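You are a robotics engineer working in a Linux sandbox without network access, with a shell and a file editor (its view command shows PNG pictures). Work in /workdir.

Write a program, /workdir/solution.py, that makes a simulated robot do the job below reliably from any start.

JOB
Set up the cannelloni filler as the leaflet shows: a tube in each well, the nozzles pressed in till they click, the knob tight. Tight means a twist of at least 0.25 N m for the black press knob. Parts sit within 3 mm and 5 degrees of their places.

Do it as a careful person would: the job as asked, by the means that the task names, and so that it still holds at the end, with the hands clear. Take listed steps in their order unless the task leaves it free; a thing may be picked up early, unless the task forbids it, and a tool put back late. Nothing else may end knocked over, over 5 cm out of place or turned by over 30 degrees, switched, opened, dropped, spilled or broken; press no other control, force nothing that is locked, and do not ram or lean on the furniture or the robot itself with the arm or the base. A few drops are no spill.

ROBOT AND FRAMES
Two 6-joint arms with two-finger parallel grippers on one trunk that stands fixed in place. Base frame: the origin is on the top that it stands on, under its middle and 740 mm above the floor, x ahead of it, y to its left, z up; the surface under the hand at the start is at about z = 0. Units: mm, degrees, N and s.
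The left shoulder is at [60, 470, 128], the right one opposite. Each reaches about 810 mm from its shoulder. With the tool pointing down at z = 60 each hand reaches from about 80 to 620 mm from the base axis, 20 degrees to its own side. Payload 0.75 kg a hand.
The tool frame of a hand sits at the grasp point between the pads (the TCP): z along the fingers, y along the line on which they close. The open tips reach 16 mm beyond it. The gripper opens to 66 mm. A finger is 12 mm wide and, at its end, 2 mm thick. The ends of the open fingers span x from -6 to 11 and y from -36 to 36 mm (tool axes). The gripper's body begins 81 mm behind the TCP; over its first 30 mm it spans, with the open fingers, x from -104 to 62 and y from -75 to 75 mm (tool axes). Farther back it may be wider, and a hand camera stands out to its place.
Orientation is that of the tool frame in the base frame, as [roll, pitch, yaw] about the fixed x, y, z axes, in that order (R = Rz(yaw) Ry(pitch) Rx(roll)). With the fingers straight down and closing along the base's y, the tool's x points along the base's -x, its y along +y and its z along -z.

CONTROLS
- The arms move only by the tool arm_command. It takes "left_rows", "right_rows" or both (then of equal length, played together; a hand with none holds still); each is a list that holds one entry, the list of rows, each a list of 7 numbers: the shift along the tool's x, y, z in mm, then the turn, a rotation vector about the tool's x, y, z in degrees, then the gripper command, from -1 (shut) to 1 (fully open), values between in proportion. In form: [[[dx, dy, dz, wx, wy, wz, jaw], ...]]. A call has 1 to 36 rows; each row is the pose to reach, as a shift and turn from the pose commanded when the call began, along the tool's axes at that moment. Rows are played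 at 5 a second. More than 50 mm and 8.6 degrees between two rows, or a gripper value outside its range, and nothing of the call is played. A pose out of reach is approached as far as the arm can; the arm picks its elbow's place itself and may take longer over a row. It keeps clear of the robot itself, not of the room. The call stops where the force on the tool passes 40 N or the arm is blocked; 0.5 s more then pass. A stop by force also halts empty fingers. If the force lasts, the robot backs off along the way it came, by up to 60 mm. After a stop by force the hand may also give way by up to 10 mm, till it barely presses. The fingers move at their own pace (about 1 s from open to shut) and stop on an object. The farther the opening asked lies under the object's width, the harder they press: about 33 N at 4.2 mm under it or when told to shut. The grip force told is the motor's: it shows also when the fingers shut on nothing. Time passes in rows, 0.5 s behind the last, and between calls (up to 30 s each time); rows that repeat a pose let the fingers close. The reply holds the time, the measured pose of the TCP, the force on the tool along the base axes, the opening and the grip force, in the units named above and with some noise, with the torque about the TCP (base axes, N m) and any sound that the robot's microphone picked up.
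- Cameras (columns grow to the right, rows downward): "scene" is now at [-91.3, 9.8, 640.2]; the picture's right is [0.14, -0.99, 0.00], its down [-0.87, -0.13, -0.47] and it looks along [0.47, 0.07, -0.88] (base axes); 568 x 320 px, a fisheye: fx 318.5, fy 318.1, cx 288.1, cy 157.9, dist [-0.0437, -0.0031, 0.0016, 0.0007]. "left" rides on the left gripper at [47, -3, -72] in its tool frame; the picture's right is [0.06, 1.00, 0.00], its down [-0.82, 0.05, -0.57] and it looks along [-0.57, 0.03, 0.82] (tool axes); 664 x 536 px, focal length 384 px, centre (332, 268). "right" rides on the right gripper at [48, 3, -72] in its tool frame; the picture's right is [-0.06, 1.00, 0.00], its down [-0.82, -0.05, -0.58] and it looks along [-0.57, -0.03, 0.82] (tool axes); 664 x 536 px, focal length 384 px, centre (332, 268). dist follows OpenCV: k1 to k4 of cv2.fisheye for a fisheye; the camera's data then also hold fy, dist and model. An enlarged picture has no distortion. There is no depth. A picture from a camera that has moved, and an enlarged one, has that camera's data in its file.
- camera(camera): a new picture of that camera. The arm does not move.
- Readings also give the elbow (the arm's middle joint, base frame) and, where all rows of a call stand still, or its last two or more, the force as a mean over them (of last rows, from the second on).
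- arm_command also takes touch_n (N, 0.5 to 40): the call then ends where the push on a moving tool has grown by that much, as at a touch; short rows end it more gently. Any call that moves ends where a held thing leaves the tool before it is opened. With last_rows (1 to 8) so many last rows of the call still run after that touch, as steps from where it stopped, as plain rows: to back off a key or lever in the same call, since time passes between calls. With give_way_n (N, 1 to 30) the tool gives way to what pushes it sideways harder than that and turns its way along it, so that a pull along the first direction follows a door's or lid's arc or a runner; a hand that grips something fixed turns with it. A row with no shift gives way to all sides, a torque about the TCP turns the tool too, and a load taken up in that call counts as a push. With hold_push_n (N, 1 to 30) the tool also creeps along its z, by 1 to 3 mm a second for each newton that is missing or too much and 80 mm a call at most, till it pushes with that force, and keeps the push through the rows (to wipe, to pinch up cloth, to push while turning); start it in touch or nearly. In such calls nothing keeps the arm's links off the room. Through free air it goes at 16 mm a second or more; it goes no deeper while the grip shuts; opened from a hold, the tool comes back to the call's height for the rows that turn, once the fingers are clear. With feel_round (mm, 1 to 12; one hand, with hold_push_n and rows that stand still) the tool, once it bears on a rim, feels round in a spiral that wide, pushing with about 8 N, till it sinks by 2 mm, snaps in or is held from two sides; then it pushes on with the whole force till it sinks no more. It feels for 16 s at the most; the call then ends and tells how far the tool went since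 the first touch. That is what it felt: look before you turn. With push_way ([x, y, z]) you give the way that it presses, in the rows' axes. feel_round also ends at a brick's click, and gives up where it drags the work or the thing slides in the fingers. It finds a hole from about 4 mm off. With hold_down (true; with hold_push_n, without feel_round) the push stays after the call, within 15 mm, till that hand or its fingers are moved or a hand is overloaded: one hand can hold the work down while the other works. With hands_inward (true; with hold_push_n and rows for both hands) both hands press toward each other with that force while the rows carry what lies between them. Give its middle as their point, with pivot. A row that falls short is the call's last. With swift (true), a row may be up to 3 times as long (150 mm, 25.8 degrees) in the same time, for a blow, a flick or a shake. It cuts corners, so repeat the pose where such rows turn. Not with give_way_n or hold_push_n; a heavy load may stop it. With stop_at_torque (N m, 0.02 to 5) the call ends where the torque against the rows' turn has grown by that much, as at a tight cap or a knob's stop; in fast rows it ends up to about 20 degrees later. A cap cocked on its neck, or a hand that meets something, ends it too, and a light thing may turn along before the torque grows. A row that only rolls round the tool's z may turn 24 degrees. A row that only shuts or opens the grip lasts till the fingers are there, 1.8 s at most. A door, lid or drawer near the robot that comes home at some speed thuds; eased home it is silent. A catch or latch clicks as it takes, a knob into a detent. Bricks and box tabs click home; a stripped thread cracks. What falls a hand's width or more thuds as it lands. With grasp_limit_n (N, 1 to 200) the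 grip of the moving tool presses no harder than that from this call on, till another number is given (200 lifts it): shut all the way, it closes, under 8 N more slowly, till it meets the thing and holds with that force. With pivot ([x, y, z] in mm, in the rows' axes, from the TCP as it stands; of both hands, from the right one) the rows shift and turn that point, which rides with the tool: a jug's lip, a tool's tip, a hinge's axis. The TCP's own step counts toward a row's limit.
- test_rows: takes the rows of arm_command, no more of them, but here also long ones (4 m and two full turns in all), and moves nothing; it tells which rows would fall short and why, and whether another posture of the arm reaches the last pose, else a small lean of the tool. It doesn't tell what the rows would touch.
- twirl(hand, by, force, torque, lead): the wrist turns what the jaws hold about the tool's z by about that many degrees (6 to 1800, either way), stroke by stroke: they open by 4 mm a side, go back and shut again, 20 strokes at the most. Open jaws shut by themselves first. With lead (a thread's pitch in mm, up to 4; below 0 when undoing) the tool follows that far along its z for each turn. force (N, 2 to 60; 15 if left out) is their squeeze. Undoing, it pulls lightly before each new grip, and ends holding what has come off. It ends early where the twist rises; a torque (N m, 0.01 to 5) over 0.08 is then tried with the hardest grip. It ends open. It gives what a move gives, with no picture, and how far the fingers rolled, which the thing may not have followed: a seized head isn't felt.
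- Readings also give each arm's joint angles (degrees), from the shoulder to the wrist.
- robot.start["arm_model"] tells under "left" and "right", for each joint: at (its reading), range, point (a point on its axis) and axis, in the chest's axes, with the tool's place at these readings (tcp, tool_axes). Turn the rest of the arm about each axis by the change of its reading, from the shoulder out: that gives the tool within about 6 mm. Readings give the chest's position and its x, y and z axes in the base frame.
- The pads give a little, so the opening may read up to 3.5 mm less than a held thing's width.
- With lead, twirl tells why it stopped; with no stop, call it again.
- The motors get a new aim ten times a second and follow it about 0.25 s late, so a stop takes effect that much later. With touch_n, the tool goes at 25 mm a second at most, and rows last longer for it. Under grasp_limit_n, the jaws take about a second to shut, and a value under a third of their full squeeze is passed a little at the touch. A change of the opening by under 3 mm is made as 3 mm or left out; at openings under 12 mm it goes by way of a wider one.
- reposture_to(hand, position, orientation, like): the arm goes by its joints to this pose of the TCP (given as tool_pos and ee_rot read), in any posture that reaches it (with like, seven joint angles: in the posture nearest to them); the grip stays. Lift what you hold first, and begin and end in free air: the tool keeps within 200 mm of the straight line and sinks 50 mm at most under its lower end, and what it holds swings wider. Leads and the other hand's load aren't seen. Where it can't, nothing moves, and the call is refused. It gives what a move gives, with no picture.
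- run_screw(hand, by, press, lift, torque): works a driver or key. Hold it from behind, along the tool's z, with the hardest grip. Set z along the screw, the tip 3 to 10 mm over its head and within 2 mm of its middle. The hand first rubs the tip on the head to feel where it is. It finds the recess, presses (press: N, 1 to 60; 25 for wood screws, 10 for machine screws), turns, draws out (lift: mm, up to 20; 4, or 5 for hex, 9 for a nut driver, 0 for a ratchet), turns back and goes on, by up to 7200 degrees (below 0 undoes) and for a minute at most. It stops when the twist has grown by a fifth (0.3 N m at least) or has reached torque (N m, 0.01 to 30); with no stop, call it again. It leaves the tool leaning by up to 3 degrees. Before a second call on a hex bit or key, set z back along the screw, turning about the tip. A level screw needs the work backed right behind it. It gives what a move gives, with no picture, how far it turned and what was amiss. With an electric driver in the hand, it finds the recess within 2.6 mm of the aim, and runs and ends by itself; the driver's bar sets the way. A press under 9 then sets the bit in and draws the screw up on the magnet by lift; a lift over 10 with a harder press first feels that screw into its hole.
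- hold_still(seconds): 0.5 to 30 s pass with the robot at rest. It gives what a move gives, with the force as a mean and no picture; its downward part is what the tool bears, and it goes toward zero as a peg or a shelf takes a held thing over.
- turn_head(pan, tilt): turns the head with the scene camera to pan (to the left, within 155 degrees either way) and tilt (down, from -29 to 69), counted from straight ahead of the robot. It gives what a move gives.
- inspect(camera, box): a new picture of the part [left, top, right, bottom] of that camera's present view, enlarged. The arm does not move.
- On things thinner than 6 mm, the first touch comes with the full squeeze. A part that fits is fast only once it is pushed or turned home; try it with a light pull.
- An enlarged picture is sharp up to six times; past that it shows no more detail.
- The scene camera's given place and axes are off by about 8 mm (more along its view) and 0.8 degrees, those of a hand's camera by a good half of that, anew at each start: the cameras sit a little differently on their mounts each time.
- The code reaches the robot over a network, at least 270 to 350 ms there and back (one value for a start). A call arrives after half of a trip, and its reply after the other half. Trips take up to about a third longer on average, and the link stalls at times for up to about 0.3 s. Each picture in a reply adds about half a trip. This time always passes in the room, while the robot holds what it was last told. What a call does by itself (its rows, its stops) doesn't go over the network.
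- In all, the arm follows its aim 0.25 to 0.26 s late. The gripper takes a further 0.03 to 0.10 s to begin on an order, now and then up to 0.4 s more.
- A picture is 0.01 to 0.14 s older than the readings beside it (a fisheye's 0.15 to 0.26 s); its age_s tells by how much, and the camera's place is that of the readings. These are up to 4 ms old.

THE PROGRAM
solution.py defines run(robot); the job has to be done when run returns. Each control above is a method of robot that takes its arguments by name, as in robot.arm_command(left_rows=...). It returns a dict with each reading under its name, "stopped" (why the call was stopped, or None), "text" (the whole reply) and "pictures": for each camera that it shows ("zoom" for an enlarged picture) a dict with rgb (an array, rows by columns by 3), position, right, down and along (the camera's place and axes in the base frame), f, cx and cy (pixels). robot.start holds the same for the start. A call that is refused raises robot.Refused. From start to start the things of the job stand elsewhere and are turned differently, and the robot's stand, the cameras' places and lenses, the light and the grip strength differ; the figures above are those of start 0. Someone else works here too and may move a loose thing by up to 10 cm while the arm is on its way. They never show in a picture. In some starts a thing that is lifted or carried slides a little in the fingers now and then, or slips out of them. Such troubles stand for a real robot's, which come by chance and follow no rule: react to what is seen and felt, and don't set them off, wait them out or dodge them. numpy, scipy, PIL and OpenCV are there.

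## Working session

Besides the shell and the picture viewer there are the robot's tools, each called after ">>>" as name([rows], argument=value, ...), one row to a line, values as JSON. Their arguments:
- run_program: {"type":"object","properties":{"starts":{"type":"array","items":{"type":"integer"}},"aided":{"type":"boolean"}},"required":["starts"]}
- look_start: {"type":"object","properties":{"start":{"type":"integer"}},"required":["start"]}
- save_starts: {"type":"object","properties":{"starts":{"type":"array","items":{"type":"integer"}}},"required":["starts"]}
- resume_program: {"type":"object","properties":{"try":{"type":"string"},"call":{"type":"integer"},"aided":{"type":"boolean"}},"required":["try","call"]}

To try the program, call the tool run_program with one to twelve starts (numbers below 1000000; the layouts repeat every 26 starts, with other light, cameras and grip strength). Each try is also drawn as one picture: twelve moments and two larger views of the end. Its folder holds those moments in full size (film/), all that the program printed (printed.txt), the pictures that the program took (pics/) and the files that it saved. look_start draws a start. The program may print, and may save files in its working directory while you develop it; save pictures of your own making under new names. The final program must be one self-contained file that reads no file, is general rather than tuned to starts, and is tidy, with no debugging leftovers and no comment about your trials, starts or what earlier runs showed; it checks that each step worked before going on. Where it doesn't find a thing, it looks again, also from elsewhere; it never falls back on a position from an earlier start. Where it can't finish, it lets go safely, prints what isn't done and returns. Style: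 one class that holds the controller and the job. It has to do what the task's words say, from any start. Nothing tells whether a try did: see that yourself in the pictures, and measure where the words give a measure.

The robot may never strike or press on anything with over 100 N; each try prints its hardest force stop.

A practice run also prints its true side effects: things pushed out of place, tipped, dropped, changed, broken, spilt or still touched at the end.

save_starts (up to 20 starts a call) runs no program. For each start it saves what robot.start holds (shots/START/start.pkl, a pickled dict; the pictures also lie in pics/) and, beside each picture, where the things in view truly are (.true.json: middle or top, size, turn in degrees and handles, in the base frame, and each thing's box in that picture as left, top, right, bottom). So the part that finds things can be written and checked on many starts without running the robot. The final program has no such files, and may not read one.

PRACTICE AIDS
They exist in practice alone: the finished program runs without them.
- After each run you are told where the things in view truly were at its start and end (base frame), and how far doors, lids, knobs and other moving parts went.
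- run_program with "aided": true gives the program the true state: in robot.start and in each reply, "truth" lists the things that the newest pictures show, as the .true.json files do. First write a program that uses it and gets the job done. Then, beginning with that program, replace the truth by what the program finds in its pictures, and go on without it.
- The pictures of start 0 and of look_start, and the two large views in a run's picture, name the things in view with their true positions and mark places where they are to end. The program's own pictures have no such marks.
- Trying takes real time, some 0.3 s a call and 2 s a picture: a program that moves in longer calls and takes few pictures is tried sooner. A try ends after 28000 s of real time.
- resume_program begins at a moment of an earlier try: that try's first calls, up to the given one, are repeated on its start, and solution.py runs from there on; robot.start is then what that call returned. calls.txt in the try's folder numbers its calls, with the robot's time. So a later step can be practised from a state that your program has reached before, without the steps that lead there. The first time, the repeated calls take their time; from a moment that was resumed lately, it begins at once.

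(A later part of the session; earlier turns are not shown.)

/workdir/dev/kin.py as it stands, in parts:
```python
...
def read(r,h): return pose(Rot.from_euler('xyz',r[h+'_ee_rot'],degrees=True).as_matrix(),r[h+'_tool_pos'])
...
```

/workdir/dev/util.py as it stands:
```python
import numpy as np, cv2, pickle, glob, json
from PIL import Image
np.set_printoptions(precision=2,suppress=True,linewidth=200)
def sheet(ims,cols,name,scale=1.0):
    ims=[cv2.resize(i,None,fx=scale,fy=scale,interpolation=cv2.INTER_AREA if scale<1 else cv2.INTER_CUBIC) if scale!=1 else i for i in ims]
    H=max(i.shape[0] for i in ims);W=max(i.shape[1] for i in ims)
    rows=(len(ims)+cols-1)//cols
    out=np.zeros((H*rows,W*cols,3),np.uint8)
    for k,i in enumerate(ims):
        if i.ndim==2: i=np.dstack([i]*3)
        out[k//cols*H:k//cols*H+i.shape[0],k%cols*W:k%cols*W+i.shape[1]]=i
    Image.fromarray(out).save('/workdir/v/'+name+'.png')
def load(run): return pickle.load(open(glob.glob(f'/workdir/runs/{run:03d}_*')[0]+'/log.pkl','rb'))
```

View /workdir/v/a.png

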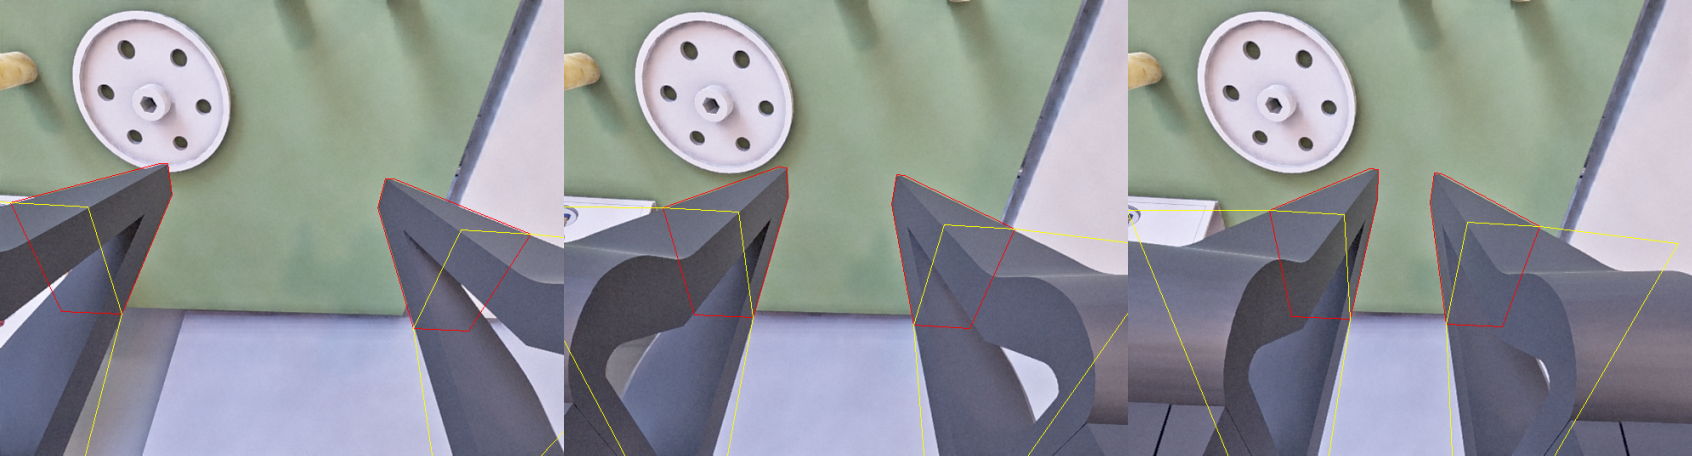

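```bash
mkdir -p /workdir/src; cd /workdir/src; cat > 1_geometry.py <<'E'
"""Sets up the cannelloni filler as its leaflet shows.

The head camera finds the parts. Pictures of the filler's base calibrate both arms and their
cameras. Each part is then looked at from close by, picked up, measured in the grip, put in its
place and checked there. Lengths are in mm, angles in degrees, and poses are 4 x 4 matrices.
"""
from types import SimpleNamespace as Record

import cv2
import numpy as np
from scipy.optimize import least_squares
from scipy.spatial import ConvexHull
from scipy.spatial.transform import Rotation

X, Y, Z = 0, 1, 2
norm = np.linalg.norm


# ---- Poses. All of these also take stacks of their arguments.

def shift(x=0.0, y=0.0, z=0.0):
    offset = np.stack(np.broadcast_arrays(x, y, z), -1)
    pose = np.tile(np.eye(4), offset.shape[:-1] + (1, 1))
    pose[..., :3, 3] = offset
    return pose


def turn(axis, angle):
    angle = np.radians(np.asarray(angle, float))
    pose = np.tile(np.eye(4), angle.shape + (1, 1))
    i, j = (axis + 1) % 3, (axis + 2) % 3
    pose[..., i, i] = pose[..., j, j] = np.cos(angle)
    pose[..., j, i], pose[..., i, j] = np.sin(angle), -np.sin(angle)
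    return pose


def inverse(pose):
    return np.linalg.inv(pose)


def twist(vector):
    """The pose given by a shift and a rotation vector."""
    vector = np.array(vector, float)
    pose = shift(vector[..., 0], vector[..., 1], vector[..., 2])
    pose[..., :3, :3] = Rotation.from_rotvec(vector[..., 3:], degrees=True).as_matrix()
    return pose


def untwist(pose):
    rotation = Rotation.from_matrix(pose[..., :3, :3]).as_rotvec(degrees=True)
    return np.concatenate([pose[..., :3, 3], rotation], -1)


def apply(pose, points):
    moved = np.atleast_2d(points) @ pose[..., :3, :3].swapaxes(-1, -2) + pose[..., None, :3, 3]
    return moved if np.ndim(points) > 1 else moved[..., 0, :]


def tilt_of(pose):
    return np.degrees(np.arccos(np.clip(pose[..., 2, 2], -1, 1)))


# ---- The arms.

SIDE = {'left': -1.0, 'right': 1.0}
UPPER_ARM, FOREARM, HAND = np.array([59.6, 0.0, 300.0]), 300.0, 199.65
JOINT_RANGE = np.array([[-100, 100], [-60, 68], [20, 165], [-110, 110], [15, 122], [-171, 171]], float)
CAMERA_MOUNT = {'left': twist([47.2, -2.3, -70.5, -28.15, -26.45, 83.65]),
                'right': twist([47.1, 3.7, -71.8, -26.9, -28.55, 90.2])}
PAD = np.array([2.5, 0.0, 12.0])  # where the fingers touch what they hold, in the tool frame
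FULL_OPENING = 66.0


def shoulder(hand):
    return np.array([60.0, -470.0 * SIDE[hand], 128.0])


def links(hand, q):
    """Poses of the upper arm, the forearm, the wrist and the tool at the joint angles q."""
    side = SIDE[hand]
    upper = shift(*shoulder(hand)) @ turn(Z, side * q[..., 0]) @ turn(Y, q[..., 1])
    fore = upper @ shift(*UPPER_ARM) @ turn(Y, q[..., 2])
    wrist = fore @ shift(z=FOREARM) @ turn(Z, side * q[..., 3]) @ turn(Y, q[..., 4])
    return upper, fore, wrist, wrist @ turn(Z, side * q[..., 5]) @ shift(z=HAND)


def forward(hand, q):
    return links(hand, q)[3]


def backward(hand, tool):
    """Joint angles for a pose of the tool. Out of reach they are those of a straight arm."""
    side, length = SIDE[hand], norm(UPPER_ARM)
    w = tool[..., :3, 3] - HAND * tool[..., :3, 2] - shoulder(hand)
    yaw = np.degrees(np.arctan2(w[..., 1], w[..., 0]))
    bend = np.arccos(np.clip(((w * w).sum(-1) - length ** 2 - FOREARM ** 2) / (2 * length * FOREARM), -1, 1))
    pitch = np.arctan2(np.hypot(w[..., 0], w[..., 1]), w[..., 2]) \
        - np.arctan2(FOREARM * np.sin(bend), length + FOREARM * np.cos(bend))
    crank = np.arctan2(UPPER_ARM[0], UPPER_ARM[2])
    q2, q3 = np.degrees(pitch - crank), np.degrees(bend + crank)
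    m = (turn(Z, yaw) @ turn(Y, q2 + q3)).swapaxes(-1, -2) @ tool
    q4 = np.degrees(np.arctan2(m[..., 1, 2], m[..., 0, 2]))
    q6 = np.degrees(np.arctan2(m[..., 2, 1], -m[..., 2, 0]))
    return np.stack([side * yaw, q2, q3, side * q4, tilt_of(m), side * q6], -1)


def joint_margin(q):
    return np.minimum(q - JOINT_RANGE[:, 0], JOINT_RANGE[:, 1] - q).min(-1)


def gravity_load(hand, q):
    """The torque (N m) that the arm's own weight puts on each joint."""
    def energy(q):
        upper, fore, wrist, _ = links(hand, q)
        return 9.81e-3 * (0.8 * apply(upper, 0.6 * UPPER_ARM) + 0.7 * apply(fore, [0, 0, 150])
                          + 0.8 * apply(wrist, [0, 0, 90]))[..., Z]
    q = q[..., None, :]
    return (energy(q - 0.5 * np.eye(6)) - energy(q + 0.5 * np.eye(6))) / np.radians(1)


# ---- Shapes. Each has edges for the cameras, and solids that hide things and can be hit.

def circle(r, z, x=0.0, y=0.0, lobe=0.0):
    count = int(np.clip(2 * r, 24, 96)) if not lobe else 64
    a = (np.arange(count) + 0.5) * 2 * np.pi / count
    radius, slope = r + lobe * np.cos(8 * a), -8 * lobe * np.sin(8 * a)
    out, round_ = np.c_[np.cos(a), np.sin(a), 0 * a], np.c_[-np.sin(a), np.cos(a), 0 * a]
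    return np.c_[[x, y, z] + radius[:, None] * out, round_ + (slope / radius)[:, None] * out]


def line(a, b, count):
    a, b = np.array(a, float), np.array(b, float)
    t = (np.arange(count)[:, None] + 0.5) / count
    return np.c_[a + t * (b - a), np.tile((b - a) / norm(b - a), (count, 1))]


def loop(corners, count):
    return np.vstack([line(a, b, count) for a, b in zip(corners, np.roll(corners, -1, 0))])


def six(r):
    return [(r * np.cos(k * np.pi / 3), r * np.sin(k * np.pi / 3)) for k in range(6)]


def box(x0, x1, y0, y1, z0, z1):
    return np.array([(x, y, z) for z in (z0, z1) for x, y in ((x0, y0), (x1, y0), (x1, y1), (x0, y1))], float)


def make_shape(edges=(), cones=(), solids=(), hulls=(), **traits):
    """cones: (x, y, z0, r0, z1, r1); solids: rings (x, y, r_in, r_out, z0, z1); hulls: their corners."""
    skin = [np.array(corners, float) for corners in hulls]
    for x, y, _, r, z0, z1 in solids:
        heights = np.linspace(z0, z1, 2 + int((z1 - z0) / 20))
        skin += [circle(r, z, x, y)[::3, :3] for z in heights]
    skin = np.vstack(skin)
    middle = (skin.min(0) + skin.max(0)) / 2
    traits.setdefault('middle', np.array([0, 0, middle[Z]]))
    return Record(edges=np.vstack([np.zeros((0, 6)), *edges]), cones=cones, skin=skin, centre=middle,
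                  radius=norm(skin - middle, axis=1).max(), solids=np.array(solids, float).reshape(-1, 6),
                  hulls=[np.unique(ConvexHull(c).equations.round(6), axis=0) for c in hulls], **traits)


def pipe(r_in, r_out, height, **traits):
    return make_shape([circle(r, z) for r in (r_in, r_out) for z in (0, height)],
                      [(0, 0, 0, r_out, height, r_out)], [(0, 0, r_in, r_out, 0, height)], **traits)


def distance(shape, points):
    """How far the points, given in the shape's frame, lie outside it."""
    x, y, r_in, r_out, z0, z1 = shape.solids.T[:, :, None]
    r = np.hypot(points[:, X] - x, points[:, Y] - y)
    across = np.maximum(r - r_out, np.where(r_in > 0, r_in - r, -r_out))
    along = np.maximum(z0 - points[:, Z], points[:, Z] - z1)
    gaps = np.where((across > 0) & (along > 0), np.hypot(across, along), np.maximum(across, along))
    return np.vstack([gaps] + [(points @ h[:, :3].T + h[:, 3]).max(1) for h in shape.hulls]).min(0)


def hides(shape, points, eye, grow):
    """Which of the points the shape, grown a little, hides from the eye (all in its frame)."""
    ray = eye - points
    ray[abs(ray) < 1e-6] = 1e-6
    x, y, r_in, r_out, z0, z1 = shape.solids.T[:, :, None]
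    a, b = (z0 - grow - points[:, Z]) / ray[:, Z], (z1 + grow - points[:, Z]) / ray[:, Z]
    t0, t1 = np.maximum(np.minimum(a, b), 0), np.minimum(np.maximum(a, b), 1)
    dx, dy = points[:, X] - x, points[:, Y] - y
    nearest = np.clip(-(dx * ray[:, X] + dy * ray[:, Y]) / (ray[:, X] ** 2 + ray[:, Y] ** 2), t0, t1)
    r0, r1, r_min = (np.hypot(dx + t * ray[:, X], dy + t * ray[:, Y]) for t in (t0, t1, nearest))
    hidden = ((t1 > t0) & (r_min < r_out + grow) & (np.maximum(r0, r1) > r_in - grow)).any(0)
    for planes in shape.hulls:
        speed = ray @ planes[:, :3].T
        t = (grow - planes[:, 3] - points @ planes[:, :3].T) / np.where(abs(speed) < 1e-9, 1e-9, speed)
        hidden |= np.where(speed < 0, t, 0).max(1).clip(0) < np.where(speed >= 0, t, 1).min(1).clip(None, 1)
    return hidden


FINGER_TIP = np.array([(x, y, 17) for x in (-3, 7.5) for y in (0, 2.5)]
                      + [(x, y, -20) for x in (-16, 15) for y in (3.6, 18)])
FINGER_ROOT = np.vstack([FINGER_TIP[4:], [(x, y, z) for x, z in ((-33, -45), (27, -40), (-33, -70), (25, -70))
                                          for y in (5, 26)]])


def fingers(opening):
    edges, hulls = [], []
    for side in (-1, 1):
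        def put(points):
            return (np.array(points) + [0, opening / 2, 0]) * [1, side, 1]
        edges += [line(*put([(7.15, 1.63, 17.93), (14.89, 17.82, -20)]), 24),
                  line(*put([(1.84, -0.1, 16.9), (-1.81, -0.13, 16.88)]), 6),
                  line(*put([(-2.79, -0.02, 15.77), (-15.79, 3.62, -20)]), 24)]
        hulls += [put(FINGER_TIP), put(FINGER_ROOT)]
    return make_shape(edges, hulls=hulls)


WELL_CIRCLE, WELL_TOP, ROD_TOP = 50.0, 28.1, 197.0
BLOCK = box(-46, 46, -67.5, 67.5, 0, 35)
SHEET = apply(turn(Y, 30.4), box(0, 4, -211.5, 211.5, 0, 302))

# colour: as the cameras see it. count: how many there are. spin: the turn about its axis after
# which it looks the same (0: any). rests: the ways it can lie, as the axis' tilt and the middle's height.
SHAPES = {
    'base': make_shape(
        [circle(r, WELL_TOP, x, y) for x, y in six(WELL_CIRCLE) for r in (16.4, 19.6)]
        + [circle(87.9, 12.3), circle(89.75, 9.6), circle(89.75, 0)],
        [(x, y, 17, 19.6, WELL_TOP, 19.6) for x, y in six(WELL_CIRCLE)],
        [(x, y, 16.4, 19.6, 12.3, WELL_TOP) for x, y in six(WELL_CIRCLE)]
        + [(0, 0, 0, 89.75, 0, 9.6), (0, 0, 0, 87.9, 0, 12.3), (0, 0, 0, 8, 12, 147), (0, 0, 0, 5, 147, ROD_TOP)],
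        colour='blue', count=1, spin=60, rests=[(0, 20)], middle=np.array([0, 0, 20.0]),
        marks=np.array([(x, y, 24) for x, y in six(33) + six(67)])),
    'leaflet': make_shape(
        [line(SHEET[0], SHEET[3], 60), line(SHEET[0], SHEET[4], 60), line(SHEET[3], SHEET[7], 60)],
        hulls=[np.vstack([SHEET, SHEET * [1, 1, 0]])], colour='pale', count=1, spin=360, rests=[(0, 0)],
        middle=np.zeros(3), marks=apply(turn(Y, 30.4), [(0, y, 20) for y in range(-195, 200, 30)])),
    'block': make_shape(
        [loop(BLOCK[4:], 16), loop(BLOCK[:4], 10)] + [circle(8.7, 35, x, y)[::2] for x in (-25, 25) for y in (-45.5, 0, 45.5)],
        hulls=[BLOCK], colour='pale', count=1, spin=180, rests=[(0, 17.5)],
        marks=np.array([(x, y, 35) for x in (-40, 0, 40) for y in (-60, -23, 23, 60)])),
    'disc': make_shape(
        [circle(78, 0), circle(78, 15), circle(72, 15), circle(16, 30), loop([(x, y, 30) for x, y in six(8.3)], 4)]
        + [circle(8.35, 8, x, y) for x, y in six(WELL_CIRCLE)], [(0, 0, 0, 78, 15, 78)],
        [(0, 0, 7.2, 78, 0, 8), (0, 0, 72, 78, 0, 15), (0, 0, 7.2, 16, 0, 30)],
        colour='pale', count=1, spin=60, rests=[(0, 15)],
        marks=np.array([(x, y, 8) for x, y in six(30) + six(68)])),
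    'piston': make_shape(
        [circle(66, 0), circle(66, 8), circle(15, 40), circle(5.6, 40)], [(0, 0, 0, 66, 8, 66), (0, 0, 10, 15, 40, 15)],
        [(0, 0, 5.6, 66, 0, 8), (0, 0, 5.6, 15, 0, 40)], colour='blue', count=1, spin=0, rests=[(0, 20)],
        marks=np.array([(x, y, 8) for x, y in six(25) + six(58)])),
    'barrel': make_shape(
        [circle(r, z) for r, z in ((66.8, 55), (71, 55), (71, 0))], [], [(0, 0, 66.8, 71, 0, 55)],
        colour='pale', count=1, spin=0, rests=[(0, 27.5), (90, 71)], marks=circle(69, 54)[::6, :3], clear=True),
    'tube': pipe(11.55, 14, 90, colour='pale', count=6, spin=0, rests=[(0, 45), (90, 14)],
                 marks=np.array([(x, y, z) for x, y in six(7)[::2] for z in (8, 30, 50, 70)])),
    'sleeve': pipe(8.7, 14, 96, colour='black', count=1, spin=0, rests=[(0, 48), (90, 14)],
                   marks=np.array([(x, y, z) for x, y in six(7)[::2] for z in (8, 35, 60, 88)])),
    'nozzle': make_shape(
        [circle(5.5, 0), circle(12, 28), circle(12, 42), circle(8, 43)],
        [(0, 0, 0, 5.5, 18, 8.2), (0, 0, 18, 8.2, 28, 8.2), (0, 0, 28, 12, 42, 12)],
        [(0, 0, 4, 5.5, 0, 9), (0, 0, 4, 6.8, 9, 18), (0, 0, 4, 8.2, 18, 28), (0, 0, 8, 12, 28, 42.5)],
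        colour='red', count=6, spin=0, rests=[(77, 10.3), (180, 21.5)], middle=np.array([0, 0, 21.5]),
        marks=np.array([(x, y, z) for r, z in ((2, 4), (4, 14), (5, 24), (9, 36)) for x, y in six(r)[::2]])),
    'knob': make_shape(
        [circle(19.8, 19, lobe=1.1), circle(19.8, 0, lobe=1.1), circle(4.6, 19)], [], [(0, 0, 4.6, 19.6, 0, 19)],
        colour='black', count=1, spin=45, rests=[(0, 9.5)],
        marks=np.array([(x, y, z) for x, y in six(13) for z in (4, 16)])),
}
ARM_BASE = make_shape(solids=[(0, 0, 0, 75, 0, 160), (0, 0, 0, 108, 0, 22)], hulls=[box(-220, 0, -60, 60, 0, 70)])
HEAD_POLE = make_shape(solids=[(0, 0, 0, 55, 0, 70)],
                       hulls=[np.vstack([box(-25, 25, -25, 25, 0, 1), box(-140, -70, -25, 25, 600, 601)])])
E
cat > 2_vision.py <<'E'


# ---- Vision: fitting the shapes' edges to the edges in a picture.

def make_view(picture, pose, blockers=()):
    """A picture with the camera's pose, and the (shape, pose) pairs that may hide things in it."""
    rgb = np.ascontiguousarray(picture['rgb'][..., :3])
    hue, saturation, value = cv2.split(cv2.cvtColor(cv2.GaussianBlur(rgb, (0, 0), 0.8), cv2.COLOR_RGB2HSV))
    green = (hue > 36) & (hue < 85) & (saturation > 45)
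    red = ((hue < 9) | (hue > 168)) & (saturation > 120) & (value > 45)
    blue = (hue > 100) & (hue < 125) & (saturation > 130) & (value > 45)
    level = np.median(value[green]) if green.any() else 128
    colours = {'green': green, 'red': red, 'blue': blue, 'black': (value < 0.45 * level) & ~red & ~(green & (value > 35)),
               'pale': (value > 0.55 * level) & ~green & ~red & ~blue}
    return Record(rgb=rgb, image=cv2.GaussianBlur(rgb.astype(np.float32), (0, 0), 0.8), colours=colours, fields={},
                  f=picture['f'], centre=np.array([picture['cx'], picture['cy']]) - 0.5, pose=pose, blockers=list(blockers))


def project(view, points):
    """The pixels of points, and whether each lies in the picture."""
    local = (points - view.pose[:3, 3]) @ view.pose[:3, :3]
    pixels = local[..., :2] / np.maximum(local[..., 2:], 1) * view.f + view.centre
    return pixels, ((pixels > 3) & (pixels < np.array(view.rgb.shape[1::-1]) - 4)).all(-1) & (local[..., 2] > 10)


def in_sight(view, points):
    seen = project(view, points)[1]
    for shape, pose in view.blockers:
        if seen.any() and not getattr(shape, 'clear', False):
            back = inverse(pose)
            seen[seen] = ~hides(shape, apply(back, points[seen]), apply(back, view.pose[:3, 3]), 0.8)
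    return seen


def has_colour(view, colour, points, spread=1):
    mask = cv2.dilate(view.colours[colour].view(np.uint8), np.ones((spread, spread), np.uint8))
    pixels, inside = project(view, points)
    column, row = np.moveaxis(np.where(inside[..., None], pixels, 0).round().astype(int), -1, 0)
    return (mask[row, column] > 0) & inside


def outline(view, shape, pose):
    """Points with tangents, in the shape's frame, along those of its edges that the view shows."""
    eye = apply(inverse(pose), view.pose[:3, 3])
    edges = [shape.edges]
    for x, y, z0, r0, z1, r1 in shape.cones:
        cosine = (r0 + (r1 - r0) / (z1 - z0) * (eye[Z] - z0)) / max(np.hypot(eye[X] - x, eye[Y] - y), 1e-6)
        for side in (-1, 1) if abs(cosine) < 0.95 else ():
            a = np.arctan2(eye[Y] - y, eye[X] - x) + side * np.arccos(cosine)
            ends = [(x + r * np.cos(a), y + r * np.sin(a), z) for z, r in ((z0, r0), (z1, r1))]
            edges.append(line(*ends, int(np.clip((z1 - z0) / 2.5, 3, 24))))
    edges = np.vstack(edges)
    if shape.solids.size and not getattr(shape, 'clear', False) or len(shape.hulls) == 1:
        edges = edges[~hides(shape, edges[:, :3], eye, -0.3)]
    return edges[in_sight(view, apply(pose, edges[:, :3]))]


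def edge_field(view, coarseness):
    """The direction of the edges, as a double angle, in a picture made so many times smaller."""
    if coarseness not in view.fields:
        small = cv2.resize(view.image, None, fx=1 / coarseness, fy=1 / coarseness, interpolation=cv2.INTER_AREA)
        gx, gy = (cv2.Sobel(small, cv2.CV_32F, *axis) / 8 for axis in ((1, 0), (0, 1)))
        field = np.dstack([(gx * gx - gy * gy).sum(2), 2 * (gx * gy).sum(2)]) / ((gx * gx + gy * gy).sum(2) + 40)[..., None]
        view.fields[coarseness] = np.pad(cv2.GaussianBlur(field, (0, 0), 1.0), ((1, 1), (1, 1), (0, 0)))
    return view.fields[coarseness]


def rate(view, shape, poses, blur):
    """How well the picture's edges run along the shape's, to within blur mm, for many like poses."""
    edges = outline(view, shape, poses[0])
    if len(edges) < 12:
        return np.zeros(len(poses))
    edges = edges[np.linspace(0, len(edges) - 1, min(len(edges), 110)).astype(int)].astype(np.float32)
    poses = (inverse(view.pose) @ poses).astype(np.float32)
    points, tangents = apply(poses, edges[:, :3]), edges[:, 3:] @ poses[:, :3, :3].swapaxes(1, 2)
    coarseness = 2 ** (max(0, round(2 * np.log2(blur * view.f / max(points[0, :, Z].mean(), 30) / 1.5))) / 2)
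    field = edge_field(view, coarseness)
    rays = points[..., :2] / np.maximum(points[..., 2:], 1)
    dx, dy = np.moveaxis(tangents[..., :2] - rays * tangents[..., 2:], -1, 0)
    cells = ((rays * view.f + view.centre + 0.5) / coarseness + 1).astype(int)
    found = field[cells[..., 1].clip(0, field.shape[0] - 1), cells[..., 0].clip(0, field.shape[1] - 1)]
    return ((found[..., 0] * (dy * dy - dx * dx) - 2 * found[..., 1] * dx * dy) / (dx * dx + dy * dy + 1e-9)).mean(1)


def nearest_edges(view, pixels, normals, reach):
    """How far along each normal the likeliest edge lies, and whether there is one."""
    steps = np.arange(-reach - 1, reach + 1.01, 0.5)
    profile = 0
    for aside in (-1.5, 0, 1.5):
        at = pixels[:, None] + steps[:, None] * normals[:, None] + aside * normals[:, None, ::-1] * [-1, 1]
        profile = profile + cv2.remap(view.image, at.astype(np.float32), None, cv2.INTER_LINEAR,
                                      borderMode=cv2.BORDER_REPLICATE) / 3
    slope, steps = norm(profile[:, 2:] - profile[:, :-2], axis=2), steps[1:-1]
    middle = slope[:, 1:-1]
    peaks = (middle >= slope[:, 2:]) & (middle > slope[:, :-2]) & (middle > 3.5)
    merit = peaks * np.minimum(middle, 25) * np.exp(-0.5 * (steps[1:-1] / (0.8 * reach)) ** 2)
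    best, each = merit.argmax(1) + 1, np.arange(len(pixels))
    a, b, c = (slope[each, best + k] for k in (-1, 0, 1))
    return steps[best] + 0.25 * (a - c) / np.minimum(a - 2 * b + c, -1e-6), merit.max(1) > 0


def refine(view, shape, guess, frame, sigma, start=np.zeros(6), reaches=(8, 6, 5, 4, 3, 3, 2, 2)):
    """Fits a pose that differs from the guess by about sigma along and about the axes of the frame."""
    change, weight, rest = np.array(start, float), 1 / np.square(sigma), inverse(frame) @ guess
    fit = Record(pose=guess, share=0.0, count=0, merit=0.0, change=change, information=np.zeros((6, 6)))
    for reach in reaches:
        moved = frame @ twist(change)
        pose = moved @ rest
        edges = outline(view, shape, pose)
        if len(edges) < 12:
            return fit
        points = apply(pose, edges[:, :3])
        pixels = project(view, points)[0]
        normals = (project(view, points + 0.1 * edges[:, 3:] @ pose[:3, :3].T)[0] - pixels)[:, ::-1] * [1, -1]
        normals /= norm(normals, axis=1, keepdims=True) + 1e-9
        offsets, found = nearest_edges(view, pixels, normals, reach)
        trust = found * np.clip(1 - (offsets / reach) ** 2, 0, 1) ** 2
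        depth = (points - view.pose[:3, 3]) @ view.pose[:3, Z]
        pull = np.c_[normals * view.f, -(normals * (pixels - view.centre)).sum(1)] @ view.pose[:3, :3].T / depth[:, None]

        def slopes(axes, origin):
            return np.c_[pull @ axes, np.radians(np.cross(points - origin, pull)) @ axes]
        j = slopes(frame[:3, :3], moved[:3, 3])
        change += np.linalg.solve(j.T @ (j * trust[:, None]) + np.diag(weight), j.T @ (trust * offsets) - weight * change)
    j, hits = slopes(pose[:3, :3], pose[:3, 3]), found & (abs(offsets) < 1.2)
    return Record(pose=frame @ twist(change) @ rest, share=hits.mean(), count=hits.sum(), change=change,
                  merit=hits.sum() - 0.5 * (~hits).sum() - weight @ change ** 2, information=j.T @ (j * trust[:, None]))


def locate(view, shape, guess, frame, sigma, blur=2.0, tries=2500):
    """As refine, after a search through many poses round the guess."""
    noise = np.random.default_rng(0).normal(size=(tries, 6)) * sigma
    noise[0] = 0
    rest = inverse(frame) @ guess
    scores = rate(view, shape, frame @ twist(noise) @ rest, blur)
    starts = []
    for seed in noise[np.argsort(-scores)[:8]]:
        near = seed + 0.2 * noise[:tries // 12]
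        scores = rate(view, shape, frame @ twist(near) @ rest, blur / 2)
        starts.append((scores.max(), near[scores.argmax()]))
    starts = [np.zeros(6)] + [start for _, start in sorted(starts, key=lambda pair: -pair[0])[:4]]
    return max((refine(view, shape, guess, frame, sigma, start) for start in starts), key=lambda fit: fit.merit)


def resting(shape, rest, yaw=0.0):
    """The pose of a shape that lies on the table over the origin."""
    return shift(z=rest[1]) @ turn(Z, yaw) @ turn(Y, rest[0]) @ shift(*-shape.middle)


def sightings(view, shape, rests, spots, yaws=None):
    """Fits of the shape at the likeliest of the spots on the table, each with its quality."""
    scored = []
    for rest in rests:
        period = shape.spin if rest[0] in (0, 180) else 180 if rest[0] == 90 else 360
        for yaw in np.arange(0, max(period, 1), max(4, 400 / shape.radius)) if yaws is None else yaws:
            pose = resting(shape, rest, yaw)
            marks, near = apply(pose, shape.marks), spots
            if len(scored) or not getattr(shape, 'clear', False) or True:
                near = near[has_colour(view, shape.colour, near + marks[0], 5) | has_colour(view, shape.colour, near + marks[len(marks) // 2], 5)]
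            share = has_colour(view, shape.colour, near[:, None] + marks, 3).mean(1)
            near, share = near[share > 0.45], share[share > 0.45]
            cells = (near[:, :2] // 70) @ [1, 1000]
            for cell in np.unique(cells):
                order = np.flatnonzero(cells == cell)
                order = order[np.argsort(-share[order], kind='stable')][:250]
                poses = shift(*near[order].T) @ pose
                scores = rate(view, shape, poses, 2.0) * share[order]
                scored += [(scores[i], poses[i]) for i in np.argsort(-scores)[:6] if scores[i] > 0.15]
    fits, taken = [], []
    for score, pose in sorted(scored, key=lambda pair: -pair[0]):
        middle = apply(pose, shape.middle)
        if len(fits) < shape.count + 3 and all(norm(middle - other) > 14 for other in taken):
            taken.append(middle)
            fit = refine(view, shape, pose, shift(*middle), [4, 4, 0.5, 0.2, 0.2, 10], reaches=(4, 3, 3, 2, 2))
            marks = apply(fit.pose, shape.marks)
            seen = in_sight(view, marks)
            colour = has_colour(view, shape.colour, marks[seen], 3).mean() if seen.sum() > 3 else 0
            fit.quality = fit.share * colour * rate(view, shape, fit.pose[None], 0.5)[0].clip(0) ** 0.5 * min(1, fit.count / 25)
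            fits.append(fit)
    return fits
E
cat > /workdir/dev/t.py <<'E'
from util import *
import time
exec(open('/workdir/src/1_geometry.py').read()+open('/workdir/src/2_vision.py').read())
def campose(p):
    T=np.eye(4);T[:3]=np.c_[p['right'],p['down'],p['along'],p['position']];return T
def draw(view,shape,pose,im,c):
    for u in project(view,apply(pose,outline(view,shape,pose)[:,:3]))[0]: cv2.circle(im,tuple(u.round().astype(int)),0,c,-1)
spots=np.stack(np.meshgrid(np.arange(-40,680,3.),np.arange(-700,620,3.),[0.]),-1).reshape(-1,3)
import sys
for s in map(int,sys.argv[1:]):
    L=pickle.load(open(f'/workdir/runs/009_start{s}/log.pkl','rb'));E=[e for e in L if e['kind']=='shot' and e['tag']=='zoom']
    rob=[(ARM_BASE,shift(60,y,0)) for y in(-470,470)]+[(HEAD_POLE,np.eye(4))]
    V=[make_view(e['pic'],campose(e['pic']),rob) for e in E];ims=[v.rgb.copy() for v in V]
    for k,sh in SHAPES.items():
        t=time.time();F=[]
        for v in V: F+=sightings(v,sh,sh.rests[:1],spots,np.arange(-8,9,2) if k=='leaflet' else None)
        F.sort(key=lambda f:-f.quality);acc=[];out=[]
        for f in F:
            m=apply(f.pose,sh.middle)
            if all(norm(m-apply(a.pose,sh.middle))>(22 if sh.count>1 or k in('sleeve','knob') else 60) for a in acc): acc.append(f)
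        for f in acc[:sh.count]:
            for v,im in zip(V,ims): draw(v,sh,f.pose,im,(255,0,255))
        for f in acc[:sh.count]:
            for v in V: v.blockers.append((sh,f.pose))
        print(s,k,'%.1fs'%(time.time()-t),[round(float(f.quality),2) for f in acc[:sh.count]],'|',[round(float(f.quality),2) for f in acc[sh.count:][:2]],apply(acc[0].pose,sh.middle)[:2].round() if acc else '',untwist(acc[0].pose)[5].round() if acc else '')
    sheet(ims,3,'a')
E
cd /workdir/dev; python t.py 10
```

```text
10 base 1.8s [0.73] | [0.21] [325. -92.] 31.0
10 leaflet 3.6s [0.93] | [0.34, 0.29] [541. -91.] -0.0
10 block 13.7s [0.9] | [0.29, 0.2] [ 264. -292.] 0.0
10 disc 5.1s [0.92] | [0.0, 0.0] [412. 208.] 15.0
10 piston 0.2s [0.86] | [0.0, 0.0] [ 445. -274.] -0.0
10 barrel 0.6s [0.71] | [0.64, 0.3] [379. 194.] -0.0
10 tube 0.7s [0.9, 0.88, 0.82, 0.75, 0.73, 0.4] | [0.33, 0.3] [383. 350.] -0.0
10 sleeve 0.2s [0.22] | [0.08, 0.0] [ 112. -673.] -0.0
10 nozzle 1.8s [0.82, 0.66, 0.62, 0.0] | [] [269.  30.] 136.0
10 knob 0.3s [0.61] | [0.12] [ 518. -454.] 19.0
```

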